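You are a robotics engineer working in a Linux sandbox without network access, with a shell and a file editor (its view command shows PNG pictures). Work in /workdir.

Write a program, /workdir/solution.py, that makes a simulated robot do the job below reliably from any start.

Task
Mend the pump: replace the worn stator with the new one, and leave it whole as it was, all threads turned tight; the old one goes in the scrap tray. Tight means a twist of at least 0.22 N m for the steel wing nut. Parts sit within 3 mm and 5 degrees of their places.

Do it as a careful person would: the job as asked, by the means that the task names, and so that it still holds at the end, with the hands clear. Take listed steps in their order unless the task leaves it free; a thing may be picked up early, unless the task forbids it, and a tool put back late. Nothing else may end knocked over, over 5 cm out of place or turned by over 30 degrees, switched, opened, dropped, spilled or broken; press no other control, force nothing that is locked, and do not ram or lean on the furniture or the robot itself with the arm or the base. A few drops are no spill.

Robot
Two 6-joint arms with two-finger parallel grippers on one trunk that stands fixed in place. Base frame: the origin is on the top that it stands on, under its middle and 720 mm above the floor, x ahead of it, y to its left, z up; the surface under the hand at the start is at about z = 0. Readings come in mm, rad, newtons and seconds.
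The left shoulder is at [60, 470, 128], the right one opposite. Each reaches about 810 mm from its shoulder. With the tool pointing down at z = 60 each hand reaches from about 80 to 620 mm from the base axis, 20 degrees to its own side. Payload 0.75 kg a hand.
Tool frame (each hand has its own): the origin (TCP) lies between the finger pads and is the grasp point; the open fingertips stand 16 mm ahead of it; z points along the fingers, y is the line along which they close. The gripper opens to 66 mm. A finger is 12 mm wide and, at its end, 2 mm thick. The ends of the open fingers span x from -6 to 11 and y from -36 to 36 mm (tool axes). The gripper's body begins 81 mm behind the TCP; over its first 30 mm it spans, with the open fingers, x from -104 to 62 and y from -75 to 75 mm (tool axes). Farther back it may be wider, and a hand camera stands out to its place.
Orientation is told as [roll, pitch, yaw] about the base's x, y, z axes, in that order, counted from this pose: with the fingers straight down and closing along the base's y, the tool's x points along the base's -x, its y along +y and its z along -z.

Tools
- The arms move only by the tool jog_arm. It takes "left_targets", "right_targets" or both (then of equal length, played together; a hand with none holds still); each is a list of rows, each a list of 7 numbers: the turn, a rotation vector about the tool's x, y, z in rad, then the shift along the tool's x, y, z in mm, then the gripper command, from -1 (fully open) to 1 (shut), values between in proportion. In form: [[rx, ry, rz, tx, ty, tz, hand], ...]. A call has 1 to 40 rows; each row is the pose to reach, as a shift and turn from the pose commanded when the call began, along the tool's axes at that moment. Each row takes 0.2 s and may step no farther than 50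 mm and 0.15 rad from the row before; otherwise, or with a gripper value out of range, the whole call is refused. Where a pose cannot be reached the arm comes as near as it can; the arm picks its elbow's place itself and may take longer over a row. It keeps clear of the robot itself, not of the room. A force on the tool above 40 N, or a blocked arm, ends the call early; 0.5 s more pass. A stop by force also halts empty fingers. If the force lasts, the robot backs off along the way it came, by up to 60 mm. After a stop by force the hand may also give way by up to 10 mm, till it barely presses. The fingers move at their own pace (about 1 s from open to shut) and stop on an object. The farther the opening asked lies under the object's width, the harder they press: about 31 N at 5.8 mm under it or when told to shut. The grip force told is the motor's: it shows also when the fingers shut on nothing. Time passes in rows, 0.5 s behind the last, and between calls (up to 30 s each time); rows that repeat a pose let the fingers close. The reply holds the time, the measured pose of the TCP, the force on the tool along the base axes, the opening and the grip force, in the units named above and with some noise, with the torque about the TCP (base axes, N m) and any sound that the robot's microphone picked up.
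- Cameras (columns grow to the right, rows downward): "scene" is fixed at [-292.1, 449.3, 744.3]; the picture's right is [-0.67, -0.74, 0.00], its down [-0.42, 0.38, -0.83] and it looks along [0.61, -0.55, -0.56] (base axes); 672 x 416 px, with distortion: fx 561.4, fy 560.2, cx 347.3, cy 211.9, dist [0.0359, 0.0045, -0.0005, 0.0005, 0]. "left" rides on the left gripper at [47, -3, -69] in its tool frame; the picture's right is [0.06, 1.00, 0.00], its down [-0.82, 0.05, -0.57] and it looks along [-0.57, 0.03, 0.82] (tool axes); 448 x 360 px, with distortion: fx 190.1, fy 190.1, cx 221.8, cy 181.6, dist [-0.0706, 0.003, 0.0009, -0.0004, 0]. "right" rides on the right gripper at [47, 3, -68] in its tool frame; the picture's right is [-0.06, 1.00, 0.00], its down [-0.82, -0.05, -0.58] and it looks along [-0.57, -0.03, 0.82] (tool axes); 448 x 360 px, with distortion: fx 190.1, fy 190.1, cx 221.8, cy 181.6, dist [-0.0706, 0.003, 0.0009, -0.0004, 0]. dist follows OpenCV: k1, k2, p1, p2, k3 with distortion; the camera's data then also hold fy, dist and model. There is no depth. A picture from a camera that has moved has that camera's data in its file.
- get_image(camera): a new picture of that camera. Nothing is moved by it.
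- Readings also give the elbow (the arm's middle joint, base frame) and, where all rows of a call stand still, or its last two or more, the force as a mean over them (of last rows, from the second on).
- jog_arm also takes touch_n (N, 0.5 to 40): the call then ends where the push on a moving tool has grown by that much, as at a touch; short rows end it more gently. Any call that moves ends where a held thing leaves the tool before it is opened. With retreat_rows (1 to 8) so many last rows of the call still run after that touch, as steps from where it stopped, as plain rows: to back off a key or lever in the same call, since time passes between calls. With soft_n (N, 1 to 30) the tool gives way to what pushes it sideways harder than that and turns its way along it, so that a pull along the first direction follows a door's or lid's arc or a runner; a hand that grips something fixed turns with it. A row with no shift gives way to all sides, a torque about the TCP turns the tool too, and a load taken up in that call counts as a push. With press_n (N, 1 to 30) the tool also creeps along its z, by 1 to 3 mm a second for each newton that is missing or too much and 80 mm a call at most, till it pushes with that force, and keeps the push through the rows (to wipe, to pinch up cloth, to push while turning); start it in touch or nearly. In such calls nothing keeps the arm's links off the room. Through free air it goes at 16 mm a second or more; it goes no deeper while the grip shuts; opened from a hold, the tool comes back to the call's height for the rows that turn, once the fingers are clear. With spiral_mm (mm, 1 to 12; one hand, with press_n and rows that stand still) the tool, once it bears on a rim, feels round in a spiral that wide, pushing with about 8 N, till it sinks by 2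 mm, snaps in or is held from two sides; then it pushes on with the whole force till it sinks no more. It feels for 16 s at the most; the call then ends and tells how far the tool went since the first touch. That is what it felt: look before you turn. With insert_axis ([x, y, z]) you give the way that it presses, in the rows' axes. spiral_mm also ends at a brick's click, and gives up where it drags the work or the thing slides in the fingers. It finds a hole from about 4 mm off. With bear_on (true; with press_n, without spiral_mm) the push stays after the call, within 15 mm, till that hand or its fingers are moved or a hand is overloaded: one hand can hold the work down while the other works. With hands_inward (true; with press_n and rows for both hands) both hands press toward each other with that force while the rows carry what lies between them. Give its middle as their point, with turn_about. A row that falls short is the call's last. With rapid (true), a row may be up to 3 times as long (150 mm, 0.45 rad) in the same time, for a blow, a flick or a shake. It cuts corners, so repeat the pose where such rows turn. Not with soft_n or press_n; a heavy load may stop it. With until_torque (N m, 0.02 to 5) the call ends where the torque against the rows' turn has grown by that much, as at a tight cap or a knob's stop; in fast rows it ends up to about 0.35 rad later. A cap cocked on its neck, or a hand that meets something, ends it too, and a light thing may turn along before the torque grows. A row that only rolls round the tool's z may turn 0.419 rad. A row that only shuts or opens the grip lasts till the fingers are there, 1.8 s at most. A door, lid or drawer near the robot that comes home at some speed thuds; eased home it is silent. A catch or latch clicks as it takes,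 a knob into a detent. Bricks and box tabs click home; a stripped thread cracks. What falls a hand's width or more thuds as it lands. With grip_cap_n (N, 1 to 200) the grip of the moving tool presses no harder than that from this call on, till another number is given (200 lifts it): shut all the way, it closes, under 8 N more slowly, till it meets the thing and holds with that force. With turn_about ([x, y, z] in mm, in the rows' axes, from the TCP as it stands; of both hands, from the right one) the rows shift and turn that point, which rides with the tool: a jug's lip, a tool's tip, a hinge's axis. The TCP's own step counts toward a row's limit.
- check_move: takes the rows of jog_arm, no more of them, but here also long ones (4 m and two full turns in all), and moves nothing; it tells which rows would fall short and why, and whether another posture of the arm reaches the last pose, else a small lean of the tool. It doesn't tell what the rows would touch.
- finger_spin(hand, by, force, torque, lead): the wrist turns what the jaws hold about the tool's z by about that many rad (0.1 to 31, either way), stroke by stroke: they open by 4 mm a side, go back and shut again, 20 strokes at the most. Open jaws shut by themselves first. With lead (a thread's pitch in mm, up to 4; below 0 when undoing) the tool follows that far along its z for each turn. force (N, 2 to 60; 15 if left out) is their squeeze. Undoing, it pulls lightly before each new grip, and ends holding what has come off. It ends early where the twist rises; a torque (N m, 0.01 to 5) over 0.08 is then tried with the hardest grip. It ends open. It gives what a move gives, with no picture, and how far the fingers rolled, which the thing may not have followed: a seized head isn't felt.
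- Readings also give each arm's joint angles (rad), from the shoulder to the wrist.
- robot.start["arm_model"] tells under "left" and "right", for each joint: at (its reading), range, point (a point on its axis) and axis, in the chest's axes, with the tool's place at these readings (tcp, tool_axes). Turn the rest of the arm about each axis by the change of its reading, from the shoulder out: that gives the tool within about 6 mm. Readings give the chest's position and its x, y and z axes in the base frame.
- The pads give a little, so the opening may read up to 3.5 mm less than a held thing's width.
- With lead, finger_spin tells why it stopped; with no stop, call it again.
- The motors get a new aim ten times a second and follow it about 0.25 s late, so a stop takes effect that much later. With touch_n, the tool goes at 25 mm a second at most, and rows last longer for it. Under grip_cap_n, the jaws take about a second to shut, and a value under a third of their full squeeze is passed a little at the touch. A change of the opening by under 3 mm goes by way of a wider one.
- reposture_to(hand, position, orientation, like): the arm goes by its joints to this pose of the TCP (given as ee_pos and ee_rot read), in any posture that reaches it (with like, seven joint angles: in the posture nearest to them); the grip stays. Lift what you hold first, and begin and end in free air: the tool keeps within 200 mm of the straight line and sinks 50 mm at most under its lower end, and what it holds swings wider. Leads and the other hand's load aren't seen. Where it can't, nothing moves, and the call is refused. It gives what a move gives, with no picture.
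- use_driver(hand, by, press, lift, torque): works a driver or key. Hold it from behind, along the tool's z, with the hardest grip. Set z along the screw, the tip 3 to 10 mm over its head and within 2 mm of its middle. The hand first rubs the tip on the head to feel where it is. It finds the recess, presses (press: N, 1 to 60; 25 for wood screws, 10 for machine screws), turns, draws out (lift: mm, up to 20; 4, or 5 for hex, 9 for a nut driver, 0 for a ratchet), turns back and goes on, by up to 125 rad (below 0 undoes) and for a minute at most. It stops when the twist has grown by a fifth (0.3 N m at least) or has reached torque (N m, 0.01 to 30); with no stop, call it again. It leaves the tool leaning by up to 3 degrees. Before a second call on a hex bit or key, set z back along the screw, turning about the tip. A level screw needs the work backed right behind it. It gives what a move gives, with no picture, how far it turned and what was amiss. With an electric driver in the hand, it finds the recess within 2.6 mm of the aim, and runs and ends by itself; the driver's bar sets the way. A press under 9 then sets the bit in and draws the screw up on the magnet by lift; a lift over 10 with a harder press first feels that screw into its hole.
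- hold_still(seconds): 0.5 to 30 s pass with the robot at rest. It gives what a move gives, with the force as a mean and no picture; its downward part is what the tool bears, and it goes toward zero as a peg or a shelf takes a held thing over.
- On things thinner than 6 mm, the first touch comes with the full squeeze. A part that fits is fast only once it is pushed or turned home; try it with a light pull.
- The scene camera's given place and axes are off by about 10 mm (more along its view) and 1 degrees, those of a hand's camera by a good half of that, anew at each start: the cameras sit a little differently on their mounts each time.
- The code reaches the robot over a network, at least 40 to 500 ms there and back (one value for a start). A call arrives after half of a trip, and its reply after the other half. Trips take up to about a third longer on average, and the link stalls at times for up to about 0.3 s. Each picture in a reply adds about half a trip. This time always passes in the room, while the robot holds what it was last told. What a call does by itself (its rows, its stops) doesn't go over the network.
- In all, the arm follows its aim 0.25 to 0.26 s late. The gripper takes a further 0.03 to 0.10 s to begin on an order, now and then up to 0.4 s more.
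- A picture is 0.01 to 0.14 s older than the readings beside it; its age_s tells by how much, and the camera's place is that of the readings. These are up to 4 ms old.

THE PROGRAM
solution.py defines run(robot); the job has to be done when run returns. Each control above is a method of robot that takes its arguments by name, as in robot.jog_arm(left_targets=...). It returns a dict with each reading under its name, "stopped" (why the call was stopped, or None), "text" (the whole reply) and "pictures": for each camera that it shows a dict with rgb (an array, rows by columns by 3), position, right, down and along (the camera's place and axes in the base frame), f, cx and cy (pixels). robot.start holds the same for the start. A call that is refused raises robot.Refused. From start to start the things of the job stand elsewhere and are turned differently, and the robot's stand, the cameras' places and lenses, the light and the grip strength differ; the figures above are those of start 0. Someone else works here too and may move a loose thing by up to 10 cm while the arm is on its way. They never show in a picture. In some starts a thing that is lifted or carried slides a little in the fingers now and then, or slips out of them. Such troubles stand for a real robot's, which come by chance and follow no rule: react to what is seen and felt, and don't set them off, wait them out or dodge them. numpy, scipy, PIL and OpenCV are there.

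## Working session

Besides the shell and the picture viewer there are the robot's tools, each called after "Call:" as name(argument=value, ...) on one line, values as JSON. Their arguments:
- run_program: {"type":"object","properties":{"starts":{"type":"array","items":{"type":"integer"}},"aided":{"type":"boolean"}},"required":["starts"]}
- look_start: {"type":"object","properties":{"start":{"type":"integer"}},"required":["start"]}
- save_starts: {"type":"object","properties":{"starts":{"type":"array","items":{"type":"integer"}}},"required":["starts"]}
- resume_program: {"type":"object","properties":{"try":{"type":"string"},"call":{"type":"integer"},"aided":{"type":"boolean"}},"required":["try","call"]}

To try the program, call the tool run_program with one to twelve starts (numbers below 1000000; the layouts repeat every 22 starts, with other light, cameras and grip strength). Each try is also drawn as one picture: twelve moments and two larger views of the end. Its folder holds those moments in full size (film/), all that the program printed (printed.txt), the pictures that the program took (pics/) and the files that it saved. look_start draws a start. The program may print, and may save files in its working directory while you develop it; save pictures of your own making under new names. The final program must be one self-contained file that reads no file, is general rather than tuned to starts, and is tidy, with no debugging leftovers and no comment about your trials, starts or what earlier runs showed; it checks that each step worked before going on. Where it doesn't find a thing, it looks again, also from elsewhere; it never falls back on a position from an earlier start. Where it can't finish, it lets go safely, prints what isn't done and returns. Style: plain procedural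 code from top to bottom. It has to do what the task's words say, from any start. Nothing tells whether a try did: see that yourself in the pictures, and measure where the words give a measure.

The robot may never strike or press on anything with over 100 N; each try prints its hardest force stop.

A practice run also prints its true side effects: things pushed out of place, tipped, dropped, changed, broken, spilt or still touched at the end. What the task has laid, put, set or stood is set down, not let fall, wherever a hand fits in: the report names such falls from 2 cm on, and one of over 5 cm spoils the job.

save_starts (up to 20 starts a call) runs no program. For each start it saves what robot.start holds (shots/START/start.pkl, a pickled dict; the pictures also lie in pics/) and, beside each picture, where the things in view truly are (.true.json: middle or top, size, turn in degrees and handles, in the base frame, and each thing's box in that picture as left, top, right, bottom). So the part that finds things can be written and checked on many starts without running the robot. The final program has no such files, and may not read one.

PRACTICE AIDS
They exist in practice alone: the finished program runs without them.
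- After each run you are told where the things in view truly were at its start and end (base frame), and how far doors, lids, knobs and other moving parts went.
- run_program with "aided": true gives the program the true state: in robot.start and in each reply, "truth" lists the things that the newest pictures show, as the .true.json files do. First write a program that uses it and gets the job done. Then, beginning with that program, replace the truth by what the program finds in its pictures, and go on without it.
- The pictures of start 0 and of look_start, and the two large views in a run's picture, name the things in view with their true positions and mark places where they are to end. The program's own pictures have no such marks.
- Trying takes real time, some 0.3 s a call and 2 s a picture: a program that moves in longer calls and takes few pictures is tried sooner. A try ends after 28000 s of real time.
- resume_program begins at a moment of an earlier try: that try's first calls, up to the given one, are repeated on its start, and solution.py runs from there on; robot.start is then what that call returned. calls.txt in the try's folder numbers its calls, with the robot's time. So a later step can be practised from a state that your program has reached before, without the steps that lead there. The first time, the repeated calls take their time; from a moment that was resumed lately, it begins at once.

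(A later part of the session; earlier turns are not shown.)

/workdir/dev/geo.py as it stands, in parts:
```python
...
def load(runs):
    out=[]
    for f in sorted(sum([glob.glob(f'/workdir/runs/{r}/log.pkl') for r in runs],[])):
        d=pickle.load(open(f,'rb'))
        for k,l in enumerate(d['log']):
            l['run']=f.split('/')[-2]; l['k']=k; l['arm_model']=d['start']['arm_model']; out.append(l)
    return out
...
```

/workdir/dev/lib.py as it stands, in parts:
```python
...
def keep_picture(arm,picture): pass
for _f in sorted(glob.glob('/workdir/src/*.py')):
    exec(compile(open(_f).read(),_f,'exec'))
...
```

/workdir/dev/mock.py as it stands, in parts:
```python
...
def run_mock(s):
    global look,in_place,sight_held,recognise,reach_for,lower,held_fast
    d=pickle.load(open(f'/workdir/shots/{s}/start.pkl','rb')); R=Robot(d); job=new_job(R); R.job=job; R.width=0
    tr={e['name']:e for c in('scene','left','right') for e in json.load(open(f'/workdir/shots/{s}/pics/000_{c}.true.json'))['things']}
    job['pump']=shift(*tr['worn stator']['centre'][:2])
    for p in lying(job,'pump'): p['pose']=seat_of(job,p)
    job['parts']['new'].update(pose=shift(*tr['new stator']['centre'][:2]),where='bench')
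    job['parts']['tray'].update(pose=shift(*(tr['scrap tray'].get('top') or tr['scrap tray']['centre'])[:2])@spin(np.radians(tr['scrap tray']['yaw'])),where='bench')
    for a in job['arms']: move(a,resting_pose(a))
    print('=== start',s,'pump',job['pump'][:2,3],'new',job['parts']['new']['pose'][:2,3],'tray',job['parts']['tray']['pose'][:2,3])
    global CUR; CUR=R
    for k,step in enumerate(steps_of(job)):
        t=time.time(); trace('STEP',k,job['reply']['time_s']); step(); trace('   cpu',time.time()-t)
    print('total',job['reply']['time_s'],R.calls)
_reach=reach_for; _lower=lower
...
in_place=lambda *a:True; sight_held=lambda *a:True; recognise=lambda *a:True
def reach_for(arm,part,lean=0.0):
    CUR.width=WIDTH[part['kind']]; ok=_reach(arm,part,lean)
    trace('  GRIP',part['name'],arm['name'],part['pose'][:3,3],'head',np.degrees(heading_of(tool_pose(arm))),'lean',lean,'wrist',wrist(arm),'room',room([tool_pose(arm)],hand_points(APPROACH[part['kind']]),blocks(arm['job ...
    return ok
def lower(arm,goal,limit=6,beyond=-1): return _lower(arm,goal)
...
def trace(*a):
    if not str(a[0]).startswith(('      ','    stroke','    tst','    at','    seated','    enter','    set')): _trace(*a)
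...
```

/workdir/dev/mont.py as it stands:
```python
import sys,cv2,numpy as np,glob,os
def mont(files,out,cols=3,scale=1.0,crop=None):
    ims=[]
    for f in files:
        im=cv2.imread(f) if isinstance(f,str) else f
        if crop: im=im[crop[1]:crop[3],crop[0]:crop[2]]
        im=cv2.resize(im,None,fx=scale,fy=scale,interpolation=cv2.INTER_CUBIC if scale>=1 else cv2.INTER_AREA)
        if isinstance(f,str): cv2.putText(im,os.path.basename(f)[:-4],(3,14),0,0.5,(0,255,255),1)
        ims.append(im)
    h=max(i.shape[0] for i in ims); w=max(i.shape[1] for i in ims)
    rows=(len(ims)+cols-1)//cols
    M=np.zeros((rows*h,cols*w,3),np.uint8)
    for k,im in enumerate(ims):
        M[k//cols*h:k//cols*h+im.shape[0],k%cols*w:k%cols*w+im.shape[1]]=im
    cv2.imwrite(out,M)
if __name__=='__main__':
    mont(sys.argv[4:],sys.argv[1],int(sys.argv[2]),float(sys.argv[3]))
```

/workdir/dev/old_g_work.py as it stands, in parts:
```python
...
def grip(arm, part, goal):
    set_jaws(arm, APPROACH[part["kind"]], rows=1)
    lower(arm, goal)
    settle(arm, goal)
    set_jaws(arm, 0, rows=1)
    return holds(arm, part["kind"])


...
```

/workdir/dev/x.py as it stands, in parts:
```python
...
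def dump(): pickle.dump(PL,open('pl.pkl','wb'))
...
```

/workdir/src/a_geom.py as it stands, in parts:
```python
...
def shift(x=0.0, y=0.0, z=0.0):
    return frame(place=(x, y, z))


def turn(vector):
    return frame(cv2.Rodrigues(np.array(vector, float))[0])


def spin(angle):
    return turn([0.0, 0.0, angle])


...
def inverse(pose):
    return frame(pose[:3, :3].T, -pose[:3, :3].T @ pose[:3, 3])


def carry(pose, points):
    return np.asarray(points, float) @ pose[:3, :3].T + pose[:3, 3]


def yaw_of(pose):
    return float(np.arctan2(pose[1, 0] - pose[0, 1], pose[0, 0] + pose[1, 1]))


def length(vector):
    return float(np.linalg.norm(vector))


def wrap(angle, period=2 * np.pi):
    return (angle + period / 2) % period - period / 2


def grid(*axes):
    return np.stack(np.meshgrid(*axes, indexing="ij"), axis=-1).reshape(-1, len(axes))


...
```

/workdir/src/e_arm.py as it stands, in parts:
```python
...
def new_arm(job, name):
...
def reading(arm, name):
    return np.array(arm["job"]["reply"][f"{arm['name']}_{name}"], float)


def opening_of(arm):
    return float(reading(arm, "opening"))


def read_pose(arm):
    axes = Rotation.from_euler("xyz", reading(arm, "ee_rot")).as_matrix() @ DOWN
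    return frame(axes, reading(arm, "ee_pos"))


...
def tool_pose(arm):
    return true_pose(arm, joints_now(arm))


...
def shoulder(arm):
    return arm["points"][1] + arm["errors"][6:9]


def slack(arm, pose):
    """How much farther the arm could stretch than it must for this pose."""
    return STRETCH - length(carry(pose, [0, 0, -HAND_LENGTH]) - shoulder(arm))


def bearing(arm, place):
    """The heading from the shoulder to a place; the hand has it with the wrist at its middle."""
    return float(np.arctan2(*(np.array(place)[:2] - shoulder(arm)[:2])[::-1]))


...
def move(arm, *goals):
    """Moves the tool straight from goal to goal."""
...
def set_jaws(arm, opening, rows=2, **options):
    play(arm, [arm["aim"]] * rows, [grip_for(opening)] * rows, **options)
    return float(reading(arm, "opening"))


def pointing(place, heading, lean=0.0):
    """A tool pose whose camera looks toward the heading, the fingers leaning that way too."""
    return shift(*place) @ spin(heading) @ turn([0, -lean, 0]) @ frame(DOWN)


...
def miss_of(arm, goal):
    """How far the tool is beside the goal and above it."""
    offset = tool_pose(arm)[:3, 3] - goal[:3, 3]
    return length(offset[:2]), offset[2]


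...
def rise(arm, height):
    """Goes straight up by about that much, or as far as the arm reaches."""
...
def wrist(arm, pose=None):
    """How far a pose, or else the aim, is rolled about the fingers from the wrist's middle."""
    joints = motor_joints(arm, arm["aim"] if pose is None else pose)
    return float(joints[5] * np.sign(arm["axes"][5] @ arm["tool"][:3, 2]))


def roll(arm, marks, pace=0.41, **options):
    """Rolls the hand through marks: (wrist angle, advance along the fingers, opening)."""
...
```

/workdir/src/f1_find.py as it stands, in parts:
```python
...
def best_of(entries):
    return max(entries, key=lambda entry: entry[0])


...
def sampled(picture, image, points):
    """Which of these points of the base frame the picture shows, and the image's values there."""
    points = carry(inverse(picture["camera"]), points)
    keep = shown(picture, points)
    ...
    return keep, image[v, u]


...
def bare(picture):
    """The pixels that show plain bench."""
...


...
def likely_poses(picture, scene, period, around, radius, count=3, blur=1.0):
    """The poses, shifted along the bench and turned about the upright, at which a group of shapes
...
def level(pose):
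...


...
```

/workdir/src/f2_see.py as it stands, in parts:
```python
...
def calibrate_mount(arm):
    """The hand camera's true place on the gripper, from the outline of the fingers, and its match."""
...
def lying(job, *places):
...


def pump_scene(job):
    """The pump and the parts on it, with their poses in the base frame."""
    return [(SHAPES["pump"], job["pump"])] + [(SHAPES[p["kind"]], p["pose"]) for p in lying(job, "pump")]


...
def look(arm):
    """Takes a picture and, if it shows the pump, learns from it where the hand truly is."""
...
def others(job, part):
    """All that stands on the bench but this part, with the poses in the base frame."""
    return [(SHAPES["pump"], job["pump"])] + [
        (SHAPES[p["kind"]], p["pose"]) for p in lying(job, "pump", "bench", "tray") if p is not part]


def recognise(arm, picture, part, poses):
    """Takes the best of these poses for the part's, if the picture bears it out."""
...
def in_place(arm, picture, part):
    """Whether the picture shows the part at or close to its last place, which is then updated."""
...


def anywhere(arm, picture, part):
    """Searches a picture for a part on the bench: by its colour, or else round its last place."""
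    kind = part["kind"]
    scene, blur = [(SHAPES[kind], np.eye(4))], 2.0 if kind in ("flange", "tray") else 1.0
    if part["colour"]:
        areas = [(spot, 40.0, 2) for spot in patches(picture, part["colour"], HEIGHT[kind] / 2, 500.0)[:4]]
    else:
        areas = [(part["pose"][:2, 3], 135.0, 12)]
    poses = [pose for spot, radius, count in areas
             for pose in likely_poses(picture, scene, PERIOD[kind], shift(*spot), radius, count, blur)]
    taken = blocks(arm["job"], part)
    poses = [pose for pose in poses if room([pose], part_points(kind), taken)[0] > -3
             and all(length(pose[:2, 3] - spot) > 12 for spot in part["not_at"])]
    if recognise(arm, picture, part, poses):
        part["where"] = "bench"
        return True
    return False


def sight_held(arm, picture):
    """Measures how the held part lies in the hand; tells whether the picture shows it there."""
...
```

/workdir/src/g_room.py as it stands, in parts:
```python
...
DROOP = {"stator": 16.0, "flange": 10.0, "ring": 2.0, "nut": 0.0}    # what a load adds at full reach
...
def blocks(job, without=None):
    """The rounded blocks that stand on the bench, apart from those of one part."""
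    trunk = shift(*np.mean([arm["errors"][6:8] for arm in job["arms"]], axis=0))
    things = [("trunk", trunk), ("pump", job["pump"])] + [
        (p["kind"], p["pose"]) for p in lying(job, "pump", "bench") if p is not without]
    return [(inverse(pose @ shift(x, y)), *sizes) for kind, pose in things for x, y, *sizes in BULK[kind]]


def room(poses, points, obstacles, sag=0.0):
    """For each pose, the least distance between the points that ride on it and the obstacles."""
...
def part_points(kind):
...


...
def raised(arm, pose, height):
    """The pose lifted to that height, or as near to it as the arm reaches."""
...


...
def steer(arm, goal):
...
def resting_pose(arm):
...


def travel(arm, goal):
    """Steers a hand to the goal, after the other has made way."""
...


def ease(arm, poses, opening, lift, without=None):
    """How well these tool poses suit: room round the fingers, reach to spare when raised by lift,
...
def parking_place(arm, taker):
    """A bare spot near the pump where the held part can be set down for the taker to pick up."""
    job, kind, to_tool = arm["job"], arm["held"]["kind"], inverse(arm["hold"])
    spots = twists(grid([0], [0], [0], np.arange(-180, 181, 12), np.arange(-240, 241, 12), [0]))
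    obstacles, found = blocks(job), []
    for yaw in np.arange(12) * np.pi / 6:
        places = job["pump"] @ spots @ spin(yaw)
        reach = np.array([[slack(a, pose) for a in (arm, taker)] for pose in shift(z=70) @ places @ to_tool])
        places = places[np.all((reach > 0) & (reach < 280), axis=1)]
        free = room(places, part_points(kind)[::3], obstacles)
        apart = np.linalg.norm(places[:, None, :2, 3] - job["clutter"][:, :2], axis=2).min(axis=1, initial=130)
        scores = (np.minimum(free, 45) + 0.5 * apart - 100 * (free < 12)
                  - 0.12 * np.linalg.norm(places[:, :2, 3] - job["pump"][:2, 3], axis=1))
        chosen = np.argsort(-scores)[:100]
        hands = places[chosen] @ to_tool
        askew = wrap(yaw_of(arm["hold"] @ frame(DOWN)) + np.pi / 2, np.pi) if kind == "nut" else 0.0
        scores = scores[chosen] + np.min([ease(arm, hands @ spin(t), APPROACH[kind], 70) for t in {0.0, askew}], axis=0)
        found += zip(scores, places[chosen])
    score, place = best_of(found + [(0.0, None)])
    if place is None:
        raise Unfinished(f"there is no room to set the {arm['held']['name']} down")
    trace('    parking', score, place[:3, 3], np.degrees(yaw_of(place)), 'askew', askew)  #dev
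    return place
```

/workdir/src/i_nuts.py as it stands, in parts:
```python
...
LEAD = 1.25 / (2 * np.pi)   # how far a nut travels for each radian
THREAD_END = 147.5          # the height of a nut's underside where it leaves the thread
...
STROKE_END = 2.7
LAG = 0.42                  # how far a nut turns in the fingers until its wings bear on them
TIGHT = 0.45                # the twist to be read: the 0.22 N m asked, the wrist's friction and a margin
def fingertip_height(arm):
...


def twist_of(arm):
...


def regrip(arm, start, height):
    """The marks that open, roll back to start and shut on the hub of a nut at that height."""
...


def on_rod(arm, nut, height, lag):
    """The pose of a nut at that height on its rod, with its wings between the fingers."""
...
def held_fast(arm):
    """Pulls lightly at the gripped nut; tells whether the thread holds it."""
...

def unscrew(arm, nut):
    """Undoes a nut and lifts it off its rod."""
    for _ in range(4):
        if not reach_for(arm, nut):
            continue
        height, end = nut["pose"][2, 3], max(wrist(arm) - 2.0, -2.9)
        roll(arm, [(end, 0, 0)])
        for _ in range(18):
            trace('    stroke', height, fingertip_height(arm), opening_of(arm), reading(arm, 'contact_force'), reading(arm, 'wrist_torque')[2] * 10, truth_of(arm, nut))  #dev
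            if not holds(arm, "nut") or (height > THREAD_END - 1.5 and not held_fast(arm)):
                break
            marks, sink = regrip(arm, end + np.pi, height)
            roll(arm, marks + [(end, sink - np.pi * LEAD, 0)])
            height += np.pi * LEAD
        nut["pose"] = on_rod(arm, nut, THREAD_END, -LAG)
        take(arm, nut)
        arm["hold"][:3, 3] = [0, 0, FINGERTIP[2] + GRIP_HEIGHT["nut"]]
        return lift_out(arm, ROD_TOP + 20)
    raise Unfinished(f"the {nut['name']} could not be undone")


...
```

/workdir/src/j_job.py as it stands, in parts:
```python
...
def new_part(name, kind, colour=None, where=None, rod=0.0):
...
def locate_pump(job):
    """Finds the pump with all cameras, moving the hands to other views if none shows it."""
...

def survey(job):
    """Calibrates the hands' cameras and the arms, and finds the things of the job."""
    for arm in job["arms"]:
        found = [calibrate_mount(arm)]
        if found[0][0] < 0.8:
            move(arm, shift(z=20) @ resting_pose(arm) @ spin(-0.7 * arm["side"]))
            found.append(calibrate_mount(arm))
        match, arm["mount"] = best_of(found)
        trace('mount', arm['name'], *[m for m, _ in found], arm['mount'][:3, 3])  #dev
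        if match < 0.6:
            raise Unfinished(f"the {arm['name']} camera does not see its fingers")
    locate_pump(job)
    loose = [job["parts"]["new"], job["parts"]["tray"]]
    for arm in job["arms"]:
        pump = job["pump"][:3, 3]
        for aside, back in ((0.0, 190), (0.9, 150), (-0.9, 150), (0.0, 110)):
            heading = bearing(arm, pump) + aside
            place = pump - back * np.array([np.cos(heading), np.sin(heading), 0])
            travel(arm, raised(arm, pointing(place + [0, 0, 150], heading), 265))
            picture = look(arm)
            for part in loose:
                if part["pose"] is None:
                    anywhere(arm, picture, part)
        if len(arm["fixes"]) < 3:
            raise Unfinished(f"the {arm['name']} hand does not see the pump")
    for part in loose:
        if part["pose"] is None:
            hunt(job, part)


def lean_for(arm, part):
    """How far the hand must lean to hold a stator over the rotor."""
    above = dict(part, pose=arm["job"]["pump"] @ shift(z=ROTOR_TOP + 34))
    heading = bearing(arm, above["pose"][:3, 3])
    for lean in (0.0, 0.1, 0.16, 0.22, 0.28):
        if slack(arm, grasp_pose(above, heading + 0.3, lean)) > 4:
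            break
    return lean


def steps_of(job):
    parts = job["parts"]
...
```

```bash
cd /workdir; cat > src/h_handle.py <<'E'
# ---------------------------------------------------------------- picking and placing

# How far above a part's underside the fingertips take it, and the opening before and at the grip.
GRIP_HEIGHT = {"nut": 3.5, "ring": 5.5, "stator": 54.0, "flange": 24.0}
APPROACH = {"nut": 32.0, "ring": 66.0, "stator": 66.0, "flange": 52.0}
WIDTH = {"nut": 14.3, "ring": 50.8, "stator": 51.0, "flange": 31.2}
HOVER = 28.0    # how far above the rotor or the rods a part arrives


class Unfinished(Exception):
    """The job cannot go on."""


class Lost(Exception):
    """A part has left the hand."""


def holds(arm, kind):
    return abs(opening_of(arm) - WIDTH[kind]) < 3.5


def check_hold(arm):
    if arm["held"] and not holds(arm, arm["held"]["kind"]):
        raise Lost()


def take(arm, part):
    """Notes that the hand has a part, which the fingers have centred between them."""
    arm["held"], arm["hold"] = part, inverse(tool_pose(arm)) @ part["pose"]
    arm["hold"][1, 3] = 0.0
    part.update(where="hand", missed=False, not_at=[])


def let_go(arm, where):
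    part, arm["held"] = arm["held"], None
    part["pose"], part["where"] = level(tool_pose(arm) @ arm["hold"]), where
    set_jaws(arm, APPROACH[part["kind"]], rows=1)


def grasp_pose(part, heading, lean=0.0):
    ahead = 0.6 if part["kind"] == "nut" else FINGERTIP[0]
    place = carry(part["pose"], [0, 0, GRIP_HEIGHT[part["kind"]]])
    return pointing(place, heading, lean) @ shift(-ahead, 0, -FINGERTIP[2])


def clear_by(part):
    """How far the hand rises from its grip until the fingertips are well above the part."""
    top = HEIGHT[part["kind"]]
    if part["where"] == "pump":
        top = max(top, ROD_TOP - part["pose"][2, 3])
    return top - GRIP_HEIGHT[part["kind"]] + 22


def grasp_heading(arm, part, lean):
    """The best heading to take a part by: a nut along its wings, the flange across its length."""
    kind = part["kind"]
    turns = {"nut": [-0.5, 0.5], "flange": np.arange(12) / 6}.get(kind, np.arange(24) / 12)
    headings = yaw_of(part["pose"]) + np.pi * np.array(turns)
    scores = ease(arm, [grasp_pose(part, h, lean) for h in headings], APPROACH[kind], clear_by(part), part)
    if kind == "flange":
        scores -= 12 * np.abs(np.sin(np.pi * turns))
    return headings[scores.argmax()]


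def lean_for(arm, kind):
    """How far the hand must lean to hold a part of this kind over the rotor."""
    if kind != "stator":
        return 0.0
    above = {"kind": kind, "pose": arm["job"]["pump"] @ shift(z=ENTRY[kind] + HOVER + DROOP[kind])}
    heading = bearing(arm, above["pose"][:3, 3]) + 0.3
    return next((lean for lean in (0.0, 0.1, 0.16, 0.22) if slack(arm, grasp_pose(above, heading, lean)) > 0), 0.28)


def view_pose(arm, place, aside=0.0, height=250.0):
    """A pose from which the hand's camera sees this place of the bench, ahead of the fingers."""
    heading = bearing(arm, place) + aside
    for back in range(20, 400, 10):
        pose = pointing([place[0] - back * np.cos(heading), place[1] - back * np.sin(heading), height], heading)
        if slack(arm, pose) > 5:
            break
    return pose


def nearest_arm(job, pose):
    return min(job["arms"], key=lambda arm: length(shoulder(arm)[:2] - pose[:2, 3]))


def hunt(job, part):
    """Looks for a part round its last place, from ever other sides, and then all over the bench."""
    views = [(job["pump"] @ shift(x, y), 0.0) for y in (200, 330, -200, -330) for x in (-70, 70)]
    if part["pose"] is not None:
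        views = [(part["pose"], aside) for aside in (0.0, 1.2, -1.2)] + views
    for pose, aside in views:
        arm = nearest_arm(job, pose)
        travel(arm, view_pose(arm, pose[:3, 3], aside))
        if anywhere(arm, look(arm), part):
            return
    raise Unfinished(f"the {part['name']} is not to be found")


def find_again(arm, picture, part):
    """Searches for a part that the picture does not show in its place."""
    part["not_at"] = part["not_at"][-2:] + [part["pose"][:2, 3]] if part["missed"] else []
    part["missed"] = True
    if not anywhere(arm, picture, part):
        hunt(arm["job"], part)


def reach_for(arm, part):
    """Brings the open fingers round a part and shuts them; tells whether they hold it."""
    kind, expected = part["kind"], part["pose"][:3, 3]
    lean = lean_for(arm, kind)
    heading = grasp_heading(arm, part, lean)
    set_jaws(arm, APPROACH[kind], rows=1)
    travel(arm, shift(z=clear_by(part) + 6) @ grasp_pose(part, heading, lean))
    for closer in (False, True):
        if closer:
            lower(arm, shift(z=clear_by(part) - 14) @ grasp_pose(part, heading, lean))
        picture, yaw = look(arm), yaw_of(part["pose"])
        if not in_place(arm, picture, part) and part["where"] != "pump":
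            find_again(arm, picture, part)
            return False
        if length(part["pose"][:3, 3] - expected) > 25:
            return False
        heading += wrap(yaw_of(part["pose"]) - yaw, np.pi) if PERIOD[kind] else 0.0
    goal = grasp_pose(part, heading, lean)
    for allowance in np.array([1.0, 1.0, 1.3, 1.6]) * (1.5 if kind == "nut" else 2.5):
        lower(arm, goal)
        ahead, aside, above = gap(goal, tool_pose(arm))[3:] @ spin(heading)[:3, :3]
        trace('    at grip', ahead, aside, above, truth_of(arm, part))  #dev
        if abs(ahead) < allowance and abs(aside) < 3.0 and abs(above) < 2.8:
            set_jaws(arm, 0, rows=1)
            if holds(arm, kind):
                return True
            set_jaws(arm, APPROACH[kind], rows=1)
            break
        rise(arm, 14)
    rise(arm, clear_by(part))
    return False


def check_grip(arm):
    """Takes new bearings and measures the hold again, as a part may slide in the fingers."""
    check_hold(arm)
    picture = look(arm)
    arm["hold_seen"] = sight_held(arm, picture)
    return picture


def lift_to(arm, height):
    """Raises the held part until its underside is at that height."""
    rise(arm, height - (tool_pose(arm) @ arm["hold"])[2, 3])
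    check_grip(arm)


def pick(arm, part):
    """Takes up a part; the other hand first brings it nearer if this one cannot reach it."""
    for _ in range(6):
        helper = nearest_arm(arm["job"], part["pose"])
        if helper is not arm and part["where"] != "pump" and slack(arm, shift(z=40) @ grasp_pose(part, 0.0)) < 0:
            pick(helper, part)
            park(helper, arm)
        elif reach_for(arm, part):
            height = ENTRY[part["kind"]] + 16 if part["where"] == "pump" else 30.0
            take(arm, part)
            return lift_to(arm, height)
    raise Unfinished(f"the {part['name']} could not be gripped")


def carrying(arm, place):
    """The tool's pose with the held part at this place."""
    return place @ inverse(arm["hold"])


def best_turn(arm, place, lift):
    """The place, turned as suits the hand best as far as the held part's shape allows."""
    kind = arm["held"]["kind"]
    turns = np.arange(0, 2 * np.pi - 0.01, PERIOD[kind] or np.pi / 12)
    scores = ease(arm, [carrying(arm, place @ spin(t)) for t in turns], APPROACH[kind], lift)
    scores[0] += 10 if PERIOD[kind] else 0
    return place @ spin(turns[scores.argmax()])


def set_down(arm, place):
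    """Stands the held part at this place, which it is above, unless something is in the way."""
    part = arm["held"]
    left = lower(arm, carrying(arm, place), beyond=12.0)
    check_hold(arm)
    trace('    set down', left, truth_of(arm, part))  #dev
    if abs(left) > 7:
        rise(arm, 30)
        return False
    let_go(arm, "bench")
    part["pose"][2, 3] = place[2, 3]
    rise(arm, clear_by(part))
    picture = look(arm)
    if not in_place(arm, picture, part):
        find_again(arm, picture, part)
    return True


def park(arm, taker=None):
    """Sets the held part down on a free spot of the bench."""
    job = arm["job"]
    for _ in range(4):
        place = parking_place(arm, taker or arm)
        travel(arm, shift(z=40) @ carrying(arm, place))
        check_grip(arm)
        if set_down(arm, place):
            return True
        job["clutter"] = np.vstack([job["clutter"], place[:3, 3]])
    raise Unfinished(f"the {arm['held']['name']} could not be set down")


def scrap(arm):
    """Stands the held stator in the middle of the tray; tells whether it is seen there."""
    job, part = arm["job"], arm["held"]
    tray = job["parts"]["tray"]
    for _ in range(4):
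        hunt(job, tray)
        place = best_turn(arm, tray["pose"] @ shift(z=4), 80)
        travel(arm, shift(z=80) @ carrying(arm, place))
        picture = check_grip(arm)
        if not in_place(arm, picture, tray):
            anywhere(arm, picture, tray)
        if length(tray["pose"][:2, 3] - place[:2, 3]) < 15 and set_down(arm, place):
            hunt(job, tray)
            offset = carry(inverse(tray["pose"]), part["pose"][:3, 3])
            trace('    in tray', offset)  #dev
            return abs(offset[0]) < 55 and abs(offset[1]) < 40
    return False


# Where to try next, from the aim, when a part has come down on the rim of the rotor or a rod.
FEELING = [(0, 0), (0, 0), (1.5, 0), (-1.5, 0), (0, 1.5), (0, -1.5), (2, 2), (-2, -2), (2, -2), (-2, 2)]


def enter(arm, place, depth):
    """Feeds the held part onto the rotor or the rods above the place, down to the height depth.
    Tells whether it got more than 2 mm past their ends."""
    entry = ENTRY[arm["held"]["kind"]]

    def at(height, aside=(0, 0)):
        return carrying(arm, shift(*aside, height - place[2, 3]) @ place)

    travel(arm, at(entry + HOVER))
    for aside in FEELING:
        if miss_of(arm, at(entry + 20))[1] < 0:
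            rise(arm, -miss_of(arm, at(entry + HOVER))[1])
        check_grip(arm)
        lower(arm, at(entry + 12, aside))
        check_grip(arm)
        if not arm["hold_seen"]:
            break
        left = lower(arm, at(depth, aside), 7.0, beyond=4.0)
        check_hold(arm)
        trace('    enter', aside, depth + left, miss_of(arm, at(depth)), truth_of(arm, arm['held']))  #dev
        if depth + left < entry - 2:
            return True
    lift_to(arm, entry + HOVER)
    return False


def seated(arm, picture, part):
    """Whether the picture shows the part in its place on the pump."""
    seen = recognise(arm, picture, part, [part["pose"]])
    trace('    seated', (inverse(seat_of(arm["job"], part)) @ part["pose"])[:3, 3], truth_of(arm, part))  #dev
    return seen and length(part["pose"][:3, 3] - seat_of(arm["job"], part)[:3, 3]) < 2.5


def fit_on(arm):
    """Puts the held part in its place on the pump; tells whether it sits there."""
    part = arm["held"]
    seat = seat_of(arm["job"], part)
    place = best_turn(arm, seat, ENTRY[part["kind"]] + HOVER - seat[2, 3])
    if not enter(arm, place, seat[2, 3]):
        return False
    for limit in (7.0, 12.0, 18.0):
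        if miss_of(arm, carrying(arm, place))[1] > 2.0:
            lower(arm, carrying(arm, place), limit, beyond=3.0)
    check_hold(arm)
    let_go(arm, "pump")
    part["pose"] = place
    rise(arm, clear_by(part))
    if seated(arm, look(arm), part):
        return True
    travel(arm, view_pose(arm, seat[:3, 3], 0.5))
    return seated(arm, look(arm), part)


def recover(arm):
    """Finds the part that has slipped out of the hand."""
    part = arm["held"]
    let_go(arm, "bench")
    part["pose"][2, 3] = 0.0
    print(f"The {part['name']} has slipped from the fingers.")
    rise(arm, 40)
    hunt(arm["job"], part)
E
python3 - <<'E'
def sub(f,a,b):
    f='/workdir/src/'+f; s=open(f).read(); assert a in s,(f,a); open(f,'w').write(s.replace(a,b))
sub('f2_see.py','lying(job, "pump", "bench", "tray") if','lying(job, "pump", "bench") if')
sub('f2_see.py','''def pump_scene(job):''','''def seat_of(job, part):
    return job["pump"] @ shift(0, part["rod"], SEAT[part["kind"]])


def pump_scene(job):''')
sub('f2_see.py','''def anywhere(arm, picture, part):
    """Searches a picture for a part on the bench: by its colour, or else round its last place."""
    kind = part["kind"]
''','''def on_pump(arm, picture, part):
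    """Whether the picture shows the part in its seat or, if it is a nut, anywhere on its rod."""
    kind, seat = part["kind"], seat_of(arm["job"], part)
    scene = [(SHAPES[kind], np.eye(4))]
    poses = [likely_poses(picture, scene, PERIOD[kind], shift(z=z) @ seat, 1.0)[0]
             for z in (np.arange(0, 11, 1.5) if kind == "nut" else [0.0])]
    if recognise(arm, picture, part, poses):
        part["where"] = "pump"
    return part["where"] == "pump"


def anywhere(arm, picture, part):
    """Searches a picture for a part on the bench: by its colour, or else round its last place."""
    kind = part["kind"]
    if kind in SEAT and part["pose"] is not None:
        if length((part["pose"] - seat_of(arm["job"], part))[:2, 3]) < 20 and on_pump(arm, picture, part):
            return True
''')
sub('f2_see.py','(spot, 40.0, 2) for','(spot, 40.0, 4) for')
sub('f2_see.py','''room([pose], part_points(kind), taken)[0] > -3''','''room([pose], part_points(kind), taken)[0] > -5''')

s=open('/workdir/src/i_nuts.py').read()
i=s.index('def unscrew'); 
open('/workdir/src/i_nuts.py','w').write(s[:i]+'''def grip_nut(arm, nut):
    if not any(reach_for(arm, nut) for _ in range(4)):
        raise Unfinished(f"the {nut['name']} could not be gripped")


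def leave_nut(arm, nut):
    """Takes the hand off a nut on its rod; tells whether it is seen down on the flange."""
    set_jaws(arm, APPROACH["nut"], rows=1)
    rise(arm, clear_by(nut))
    picture = look(arm)
    seen = in_place(arm, picture, nut) or on_pump(arm, picture, nut)
    trace('    left', nut['pose'][:3, 3], np.degrees(yaw_of(nut['pose'])), gap(read_pose(arm), arm['aim']) * [57, 57, 57, 1, 1, 1], truth_of(arm, nut))  #dev
    return seen and abs(nut["pose"][2, 3] - SEAT["nut"]) < 2.0


def unscrew(arm, nut):
    """Undoes a nut and lifts it off its rod."""
    for _ in range(3):
        grip_nut(arm, nut)
        height, end = nut["pose"][2, 3], max(wrist(arm) - 2.0, -2.9)
        roll(arm, [(end, 0, 0)])
        while holds(arm, "nut") and height < THREAD_END + 3.5:
            trace('    stroke', height, fingertip_height(arm), opening_of(arm), reading(arm, 'contact_force'), twist_of(arm), truth_of(arm, nut))  #dev
            if height > THREAD_END - 1.5 and not held_fast(arm):
                nut["pose"] = on_rod(arm, nut, THREAD_END, -LAG)
                take(arm, nut)
                arm["hold"][:3, 3] = [0, 0, FINGERTIP[2] + GRIP_HEIGHT["nut"]]
                return lift_to(arm, ROD_TOP + 20)
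            marks, sink = regrip(arm, end + np.pi, min(height, THREAD_END))
            roll(arm, marks + [(end, sink - np.pi * LEAD, 0)])
            height += np.pi * LEAD
        nut["pose"] = on_rod(arm, nut, min(height, THREAD_END), -LAG)
        leave_nut(arm, nut)
    raise Unfinished(f"the {nut['name']} could not be undone")


def screw_down(arm, nut, height, pace):
    """Turns the gripped nut down to that height; tells whether the twist rose on the way."""
    while nut["pose"][2, 3] > height + 0.02:
        if wrist(arm) > STROKE_END - 0.3:
            roll(arm, regrip(arm, wrist(arm) - np.pi, nut["pose"][2, 3])[0])
        start = wrist(arm)
        angle = min(STROKE_END - start, (nut["pose"][2, 3] - height) / LEAD, 39 * pace)
        stopped = roll(arm, [(start + angle, angle * LEAD, 0)], pace, until_torque=0.22)
        nut["pose"] = on_rod(arm, nut, nut["pose"][2, 3] - (wrist(arm) - start) * LEAD, LAG)
        trace('    tstroke', nut['pose'][2, 3], wrist(arm), fingertip_height(arm), opening_of(arm), reading(arm, 'contact_force'), twist_of(arm), stopped, gap(read_pose(arm), arm['aim']) * [57, 57, 57, 1, 1, 1], truth_of(arm, nut))  #dev
        if stopped:
            return True
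    return False


def screw_on(arm):
    """Sets the held nut on its rod and runs it down to the flange; tells whether it got there."""
    nut = arm["held"]
    rod = seat_of(arm["job"], nut)[:3, 3]
    for _ in range(3):
        place = shift(*rod) @ spin(yaw_of(pointing(rod, bearing(arm, rod) + 0.9) @ arm["hold"]))
        if abs(arm["hold"][0, 3] - 0.8) > 3.2 or not enter(arm, place, THREAD_END):
            return False
        travelled = (STROKE_END - wrist(arm)) * LEAD
        roll(arm, [(STROKE_END, travelled, 0)], pace=0.3)
        if held_fast(arm):
            nut["pose"] = on_rod(arm, nut, THREAD_END - travelled, 0.0)
            nut["where"], arm["held"] = "pump", None
            screw_down(arm, nut, SEAT["nut"] + 0.4, 0.41)
            return leave_nut(arm, nut)
        lift_to(arm, ROD_TOP + HOVER)
    return False


def tighten(arm, nut):
    """Turns a nut until it is tight. Returns by how many radians the hand had to turn."""
    grip_nut(arm, nut)
    start = nut["pose"][2, 3]
    for _ in range(8):
        if not screw_down(arm, nut, SEAT["nut"] - 2.5, 0.08):
            break
        for _ in range(6):
            trace('    tight', wrist(arm), twist_of(arm), opening_of(arm), reading(arm, 'contact_force'), gap(read_pose(arm), arm['aim']) * [57, 57, 57, 1, 1, 1], truth_of(arm, nut))  #dev
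            if twist_of(arm) > TIGHT:
                turned = (start - nut["pose"][2, 3]) / LEAD
                trace('    turned', turned)  #dev
                leave_nut(arm, nut)
                return turned
            roll(arm, [(wrist(arm) + 0.035, 0, 0)])
    raise Unfinished(f"the {nut['name']} does not get tight")
''')
s=open('/workdir/src/j_job.py').read()
i=s.index('def survey')
open('/workdir/src/j_job.py','w').write(s[:i]+'''def calibrate(arm):
    """Finds the hand camera's true place, against another background if the first is poor."""
    found = [calibrate_mount(arm)]
    if found[0][0] < 0.8:
        move(arm, shift(z=20) @ resting_pose(arm) @ spin(-0.7 * arm["side"]))
        found.append(calibrate_mount(arm))
    match, arm["mount"] = best_of(found)
    trace('mount', arm['name'], *[m for m, _ in found], arm['mount'][:3, 3])  #dev
    if match < 0.6:
        raise Unfinished(f"the {arm['name']} camera does not see its fingers")


def survey(job):
    """Views the pump from all sides, to learn the arms' errors, the loose things and the free bench."""
    loose = [job["parts"]["new"], job["parts"]["tray"]]
    spots = carry(job["pump"], grid(np.arange(-240, 301, 12), np.arange(-360, 361, 12), [0]))
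    free = np.zeros(len(spots), bool)
    pump = job["pump"][:3, 3]
    for arm in job["arms"][::-1]:
        for aside, back in ((0.0, 190), (0.9, 150), (-0.9, 150), (0.0, 110)):
            heading = bearing(arm, pump) + aside
            place = pump - back * np.array([np.cos(heading), np.sin(heading), 0])
            travel(arm, raised(arm, pointing(place + [0, 0, 150], heading), 265))
            picture = look(arm)
            in_view, plain = sampled(picture, bare(picture), spots)
            free[in_view] |= plain
            for part in loose:
                if part["pose"] is None:
                    anywhere(arm, picture, part)
        if len(arm["fixes"]) < 3:
            raise Unfinished(f"the {arm['name']} hand does not see the pump")
    for part in loose:
        if part["pose"] is None:
            hunt(job, part)
    unknown = room([shift(*spot) for spot in spots], np.zeros((1, 3)), blocks(job)) > 35
    job["clutter"] = spots[unknown & ~free]


def transfer(arm, part, put):
    """Takes up a part and puts it somewhere; it is gripped anew, or found again, until that works."""
    for _ in range(5):
        try:
            if part["kind"] == "nut" and part["where"] == "pump":
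                unscrew(arm, part)
            else:
                pick(arm, part)
            if put(arm):
                return
            if arm["held"]:
                park(arm)
        except Lost:
            recover(next(hand for hand in arm["job"]["arms"] if hand["held"]))
    raise Unfinished(f"the {part['name']} could not be put in its place")


def nut_arm(job, nut):
    return nearest_arm(job, seat_of(job, nut))


def tighten_in_turn(job, nuts):
    """Tightens the nuts by turns, until one is found to have stayed tight."""
    for count, nut in enumerate(nuts * 4):
        if tighten(nut_arm(job, nut), nut) < LAG + 0.35 and count > 1:
            return
    raise Unfinished("the wing nuts do not stay tight")


def mend(job):
    parts, to_do = job["parts"], job["to_do"]
    nuts = [parts["left nut"], parts["right nut"]]
    for arm in job["arms"]:
        calibrate(arm)
    locate_pump(job)
    survey(job)
    tray_arm = nearest_arm(job, parts["tray"]["pose"])

    for nut in nuts:
        transfer(nut_arm(job, nut), nut, park)
    transfer(tray_arm, parts["flange"], park)
    transfer(tray_arm, parts["ring"], park)
    to_do.pop(0)
    transfer(tray_arm, parts["worn"], scrap)
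    to_do.pop(0)
    transfer(nearest_arm(job, parts["new"]["pose"]), parts["new"], fit_on)
    to_do.pop(0)
    transfer(tray_arm, parts["ring"], fit_on)
    transfer(tray_arm, parts["flange"], fit_on)
    to_do.pop(0)
    for nut in nuts[::-1]:
        transfer(nut_arm(job, nut), nut, screw_on)
    tighten_in_turn(job, nuts)
    to_do.pop(0)


def withdraw(job):
    """Sets down what a hand still holds and takes the hands away from the work."""
    arm = job["working"]
    if arm is None:
        return
    try:
        if arm["held"]:
            park(arm)
    except (Unfinished, Lost):
        if holds(arm, arm["held"]["kind"]) if arm["held"] else False:
            lower(arm, shift(z=-(tool_pose(arm) @ arm["hold"])[2, 3]) @ tool_pose(arm), beyond=12.0)
    arm["held"] = None
    set_jaws(arm, min(opening_of(arm) + 18, 66), rows=1)
    rise(arm, 40)
    steer(arm, resting_pose(arm))


def new_job(robot):
    job = {"robot": robot, "reply": robot.start, "working": None, "clutter": np.zeros((0, 3))}
    job["arms"] = [new_arm(job, "left"), new_arm(job, "right")]
    job["parts"] = {"worn": new_part("worn stator", "stator", None, "pump"),
                    "ring": new_part("seal ring", "ring", "red", "pump"),
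                    "flange": new_part("outlet flange", "flange", None, "pump"),
                    "left nut": new_part("left wing nut", "nut", None, "pump", ROD_Y),
                    "right nut": new_part("right wing nut", "nut", None, "pump", -ROD_Y),
                    "new": new_part("new stator", "stator", "yellow"),
                    "tray": new_part("scrap tray", "tray", "blue")}
    job["to_do"] = ["taking the pump apart", "putting the worn stator in the tray", "fitting the new stator",
                    "putting back the ring and the flange", "tightening the wing nuts"]
    return job


def run(robot):
    job = new_job(robot)
    for step in (mend, withdraw):
        try:
            step(job)
        except (Unfinished, robot.Refused) as trouble:
            print(f"Stopped: {trouble}.")
            import traceback; traceback.print_exc(file=sys.stdout)  #dev
    print("Not done: " + "; ".join(job["to_do"]) + "." if job["to_do"] else "The pump is mended.")
''')
E
cat > dev/x2.py <<'E'
import os
os.environ['OMP_NUM_THREADS']='1'; os.environ['OPENBLAS_NUM_THREADS']='1'
exec(open('/workdir/dev/lib.py').read())
exec(open('/workdir/dev/hooks.py').read())
E
cat > dev/hooks.py <<'E'
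PL=[]; STEP=[0]; FIRST=[0]
def keep_picture(arm,picture):
    PL.append(dict(t=arm['job']['reply']['time_s'],hand=arm['name'],camera=picture['camera'],mount=arm['mount'],opening=opening_of(arm),hold=arm['hold'] if arm['held'] else None,held=arm['held'] and arm['held']['name'],
       pump=arm['job']['pump'],parts={k:dict(p) for k,p in arm['job']['parts'].items()},pic={k:v for k,v in picture.items() if k in('rgb','f','fy','cx','cy','dist','camera','blind')}))
def truth_of(arm,part):
    tr=[t for t in arm['job']['reply'].get('truth') or [] if part['name'].split()[-1] in t['name'] and 'centre' in t and (part['kind']!='stator' or t['name']==part['name'])]
    if not tr: return ''
    t=min(tr,key=lambda t:length(np.array(t['centre'])-tool_pose(arm)[:3,3]))
    return f"T{[int(v) for v in t['centre'][:2]]} foot {t['foot_top_z'][0]:.0f} yaw {t['yaw']:.0f} tilt {t['tilt']}"
def save(job,name):
    r=job.pop('robot'); rp=job['reply']; job['reply']={k:v for k,v in rp.items() if k!='pictures'}
    pickle.dump(job,open(name,'wb')); job['robot']=r; job['reply']=rp
def stepped(f):
    def g(a,*rest):
        job=a.get('job',a); STEP[0]+=1
        if STEP[0]<FIRST[0]: return
        save(job,f'state_{STEP[0]}.pkl'); trace('STEP',STEP[0],f.__name__,rest[0]['name'] if rest and isinstance(rest[0],dict) else '','time',job['reply']['time_s'])
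        return f(a,*rest)
    return g
transfer=stepped(transfer); tighten_in_turn=stepped(tighten_in_turn)
_run=run
def drive(robot,resume=None):
    global new_job,calibrate,locate_pump,survey
    if resume:
        job=pickle.load(open(resume[0],'rb')); job['robot']=robot; FIRST[0]=resume[1]
        if 'left_ee_pos' in robot.start: job['reply']=robot.start
        job.setdefault('clutter',np.zeros((0,3))); job['to_do']=list('abcde')
        for p in job['parts'].values():
            if p['where']=='tray': p['where']='bench'
        new_job=lambda r:job; calibrate=locate_pump=survey=lambda j:None
    try: _run(robot)
    except Exception as e:
        import traceback; traceback.print_exc(file=sys.stdout)
    pickle.dump(PL,open('pl.pkl','wb'))
E
python3 - <<'E'
s=open('/workdir/dev/mock.py').read()
s=s.replace('''    for k,step in enumerate(steps_of(job)):
        t=time.time(); trace('STEP',k,job['reply']['time_s']); step(); trace('   cpu',time.time()-t)
''','''    job['clutter']=grid(np.arange(425,580,12),np.arange(-420,-175,12),[0]); STEP[0]=0; t=time.time()
    mend(job); withdraw(job); trace('   cpu',time.time()-t)
''')
s=s.replace('''def reach_for(arm,part,lean=0.0):
    CUR.width=WIDTH[part['kind']]; ok=_reach(arm,part,lean)''','''calibrate=locate_pump=survey=lambda j:None; anywhere=lambda *a:True; save=lambda *a:None
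def tighten(arm,nut): grip_nut(arm,nut); leave_nut(arm,nut); return 0.1
def reach_for(arm,part):
    CUR.width=WIDTH[part['kind']]; ok=_reach(arm,part); lean=lean_for(arm,part['kind'])''')
s=s.replace("'    set')","'    set','    left')")
open('/workdir/dev/mock.py','w').write(s)
E
mkdir -p /tmp/mk; cd /tmp/mk; python3 /workdir/dev/mock.py 2 2>&1 | cut -c1-190
```

```text
=== start 2 pump [277. -50.] new [167. 153.] tray [ 315. -291.]
STEP 1 transfer left wing nut time 6.00
    travel left [230.3 300.0 298.0] [277.0 11.4 209.5] head -90.00 room 29.12 slack 16.92
  GRIP left wing nut left [277.0 12.0 140.0] head -90.00 lean 0.00 wrist 0.44 room 3.93 slack 38.47
    parking 116.87 [373.0 82.0 0.0] 30.00 askew 0.42
    travel left [277.0 11.4 194.6] [277.0 11.4 225.0] [373.0 82.0 225.0] [373.0 82.0 62.0] head -35.94 room 22.25 slack 80.99
STEP 2 transfer right wing nut time 91.40
    travel left [373.0 82.0 62.4] [373.0 82.0 120.0] [230.3 300.0 298.0] [230.3 300.0 298.0] head -68.75 room 21.20 slack 155.75
    travel right [229.9 -300.0 298.0] [277.0 -111.4 209.5] head 90.00 room 29.12 slack 92.04
  GRIP right wing nut right [277.0 -112.0 140.0] head 90.00 lean 0.00 wrist -0.54 room 3.93 slack 116.96
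    parking 117.93 [145.0 -122.0 0.0] 180.00 askew 0.42
    travel right [277.0 -111.4 194.6] [277.0 -111.4 225.0] [145.0 -122.0 225.0] [145.0 -122.0 62.0] head 114.06 room 22.26 slack 214.49
STEP 3 transfer outlet flange time 181.40
    travel right [145.0 -122.0 62.4] [145.0 -122.0 225.0] [280.0 -50.0 225.5] [280.0 -50.0 225.5] head -0.00 room 24.79 slack 37.21
  GRIP outlet flange right [277.0 -50.0 128.0] head 0.00 lean 0.00 wrist 1.09 room 24.66 slack 64.11
    parking 112.71 [121.0 58.0 0.0] 30.00 askew 0.00
    travel right [280.0 -50.0 211.1] [280.0 -50.0 260.0] [123.6 59.5 188.3] [123.6 59.5 83.2] head 30.00 room 19.25 slack 41.55
STEP 4 transfer seal ring time 221.60
    travel right [123.6 59.5 94.2] [123.6 59.5 155.0] [278.5 -47.4 197.1] [278.5 -47.4 197.1] head 60.00 room 29.98 slack 50.37
  GRIP seal ring right [277.0 -50.0 116.0] head 60.00 lean 0.00 wrist 0.05 room 8.65 slack 76.28
    parking 114.52 [433.0 -50.0 0.0] -30.00 askew 0.00
    travel right [278.5 -47.4 167.3] [278.5 -47.4 190.0] [402.0 -50.0 177.3] [435.6 -48.5 120.1] [435.6 -48.5 63.6] head 30.00 room 21.80 slack 16.31
STEP 5 transfer worn stator time 257.40
    travel right [435.6 -48.5 54.8] [435.6 -48.5 121.9] [402.0 -50.0 155.0] [278.5 -47.4 197.1] [278.5 -47.4 197.1] head 60.00 room 25.26 slack 50.37
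  GRIP worn stator right [277.0 -50.0 44.0] head 60.00 lean 0.00 wrist 0.05 room 19.00 slack 84.86
    travel right [278.5 -47.4 217.2] [278.5 -47.4 260.0] [298.6 -302.5 260.0] [298.6 -302.5 250.0] head 35.06 room 21.57 slack 162.56
    travel right [298.6 -302.5 258.8] [317.4 -289.2 157.5] head 36.00 room 54.47 slack 207.57
    travel right [317.4 -289.2 117.6] [298.6 -302.5 250.0] head 35.06 room 24.11 slack 162.56
    in tray [-0.0 -0.0 4.0]
STEP 6 transfer new stator time 307.40
    travel right [298.6 -302.5 255.0] [229.9 -300.0 298.0] head 68.75 room 160.92 slack 155.75
    travel left [230.3 300.0 303.0] [166.4 155.2 118.6] head -75.00 room 27.61 slack 265.03
  GRIP new stator left [167.0 153.0 0.0] head -75.00 lean 0.28 wrist 0.10 room 57.70 slack 288.09
    travel left [166.4 155.2 104.4] [166.4 155.2 260.0] [152.0 60.0 260.0] [275.9 -48.1 238.1] [275.9 -48.1 226.1] head -60.00 room 26.87 slack 13.35
STEP 7 transfer seal ring time 358.00
    travel left [275.9 -48.0 193.6] [230.3 300.0 298.0] head -68.75 room 38.46 slack 155.75
    travel right [229.9 -300.0 303.0] [229.9 -300.0 303.0] [435.1 -47.9 121.5] [435.1 -47.9 58.5] head 45.00 room 28.86 slack 17.33
  GRIP seal ring right [433.0 -50.0 0.0] head 45.00 lean 0.00 wrist 0.06 room 29.87 slack 24.15
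    travel right [435.1 -47.9 55.8] [435.1 -47.9 119.7] [402.0 -50.0 177.3] [278.5 -47.4 190.0] [278.5 -47.4 177.5] head 60.00 room 30.68 slack 59.75
STEP 8 transfer outlet flange time 400.20
    travel right [278.5 -47.4 193.5] [278.5 -47.4 193.5] [123.6 59.5 155.0] [123.6 59.5 97.5] head 30.00 room 29.73 slack 37.38
  GRIP outlet flange right [121.0 58.0 0.0] head 30.00 lean 0.00 wrist 0.93 room 21.86 slack 51.38
    travel right [123.6 59.5 75.2] [123.6 59.5 188.4] [280.0 -50.0 260.0] [280.0 -50.0 221.8] head -0.00 room 29.30 slack 39.19
STEP 9 transfer right wing nut time 441.40
    travel right [280.0 -50.0 222.8] [280.0 -50.0 260.0] [145.0 -121.4 260.0] [145.0 -121.4 69.5] head 90.00 room 25.28 slack 211.26
  GRIP right wing nut right [145.0 -122.0 0.0] head 90.00 lean 0.00 wrist -0.24 room 27.13 slack 226.08
    travel right [145.0 -121.4 53.9] [145.0 -121.4 225.0] [276.8 -111.4 225.0] [276.8 -111.4 200.5] head 110.34 room 28.28 slack 97.13
STEP 10 transfer left wing nut time 545.00
    travel right [276.8 -111.5 202.4] [276.8 -111.5 225.0] [229.9 -300.0 298.0] [229.9 -300.0 298.0] head 68.75 room 20.72 slack 155.75
    travel left [230.3 300.0 303.0] [230.3 300.0 303.0] [373.3 81.5 120.0] [373.3 81.5 69.5] head -60.00 room 29.12 slack 78.42
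  GRIP left wing nut left [373.0 82.0 0.0] head -60.00 lean 0.00 wrist 0.16 room 27.50 slack 89.35
    travel left [373.3 81.5 53.9] [373.3 81.5 225.0] [277.6 11.9 225.0] [277.6 11.9 200.5] head -13.11 room 28.28 slack 21.39
STEP 11 tighten_in_turn  time 650.40
    travel left [277.6 11.9 202.4] [277.6 11.9 225.0] [277.4 11.5 225.0] [277.4 11.5 209.9] head -53.94 room 20.72 slack 16.68
  GRIP left wing nut left [277.0 12.0 140.4] head -53.94 lean 0.00 wrist -0.19 room 3.78 slack 38.26
    travel left [277.3 11.5 202.3] [277.3 11.5 225.0] [230.3 300.0 298.0] [230.3 300.0 298.0] head -68.75 room 21.89 slack 155.75
    travel right [229.9 -300.0 303.0] [277.2 -111.4 209.9] head 69.43 room 29.12 slack 91.76
  GRIP right wing nut right [277.0 -112.0 140.4] head 69.43 lean 0.00 wrist -0.19 room 3.79 slack 116.70
    travel right [277.2 -111.4 202.3] [277.2 -111.4 225.0] [229.9 -300.0 298.0] [229.9 -300.0 298.0] head 68.75 room 21.89 slack 155.75
    travel left [230.3 300.0 303.0] [230.3 300.0 303.0] [277.4 11.5 225.0] [277.4 11.5 209.9] head -53.94 room 29.12 slack 16.68
  GRIP left wing nut left [277.0 12.0 140.4] head -53.94 lean 0.00 wrist -0.19 room 3.78 slack 38.26
    travel left [277.3 11.5 242.3] [230.3 300.0 298.0] head -68.75 room 55.31 slack 155.75
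   cpu 30.89
total 726.600000000001 414
```

```bash
cd /workdir; python3 - <<'E'
def sub(f,a,b):
    f='/workdir/src/'+f; s=open(f).read(); assert a in s,(f,a); open(f,'w').write(s.replace(a,b))
sub('g_room.py','''        places = places[np.all((reach > 0) & (reach < 280), axis=1)]
''','''        within = np.all((reach > 0) & (reach < 280), axis=1)
        places, spare = places[within], np.minimum(reach[within, 1], 90)
''')
sub('g_room.py','+ 0.5 * apart - 100','+ 0.5 * apart + 0.15 * spare - 100')
sub('h_handle.py','''def lean_for(arm, kind):
    """How far the hand must lean to hold a part of this kind over the rotor."""
    if kind != "stator":
        return 0.0
    above = {"kind": kind, "pose": arm["job"]["pump"] @ shift(z=ENTRY[kind] + HOVER + DROOP[kind])}
    heading = bearing(arm, above["pose"][:3, 3]) + 0.3
    return next((lean for lean in (0.0, 0.1, 0.16, 0.22) if slack(arm, grasp_pose(above, heading, lean)) > 0), 0.28)
''','''def lean_for(arm, part):
    """How far the hand must lean to reach over a part and, if it is a stator, to hold it over the rotor."""
    poses = [] if part["kind"] == "nut" else [shift(z=30) @ part["pose"]]
    if part["kind"] == "stator":
        poses.append(arm["job"]["pump"] @ shift(z=ROTOR_TOP + HOVER + DROOP["stator"]))
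    for lean in (0.0, 0.1, 0.16, 0.22, 0.28):
        grasps = [grasp_pose(dict(part, pose=pose), bearing(arm, pose[:3, 3]) + 0.3, lean) for pose in poses]
        if all(slack(arm, grasp) > 0 for grasp in grasps):
            break
    return lean
''')
sub('h_handle.py','lean_for(arm, kind)','lean_for(arm, part)')
sub('../dev/mock.py',"lean_for(arm,part['kind'])","lean_for(arm,part)")
E
cat > solution.py <<'E'
exec(open('/workdir/dev/x2.py').read())
def run(robot):
    drive(robot,resume=('/workdir/runs/020_start2/state_16.pkl',9))
E
```

```text
(no output)
```

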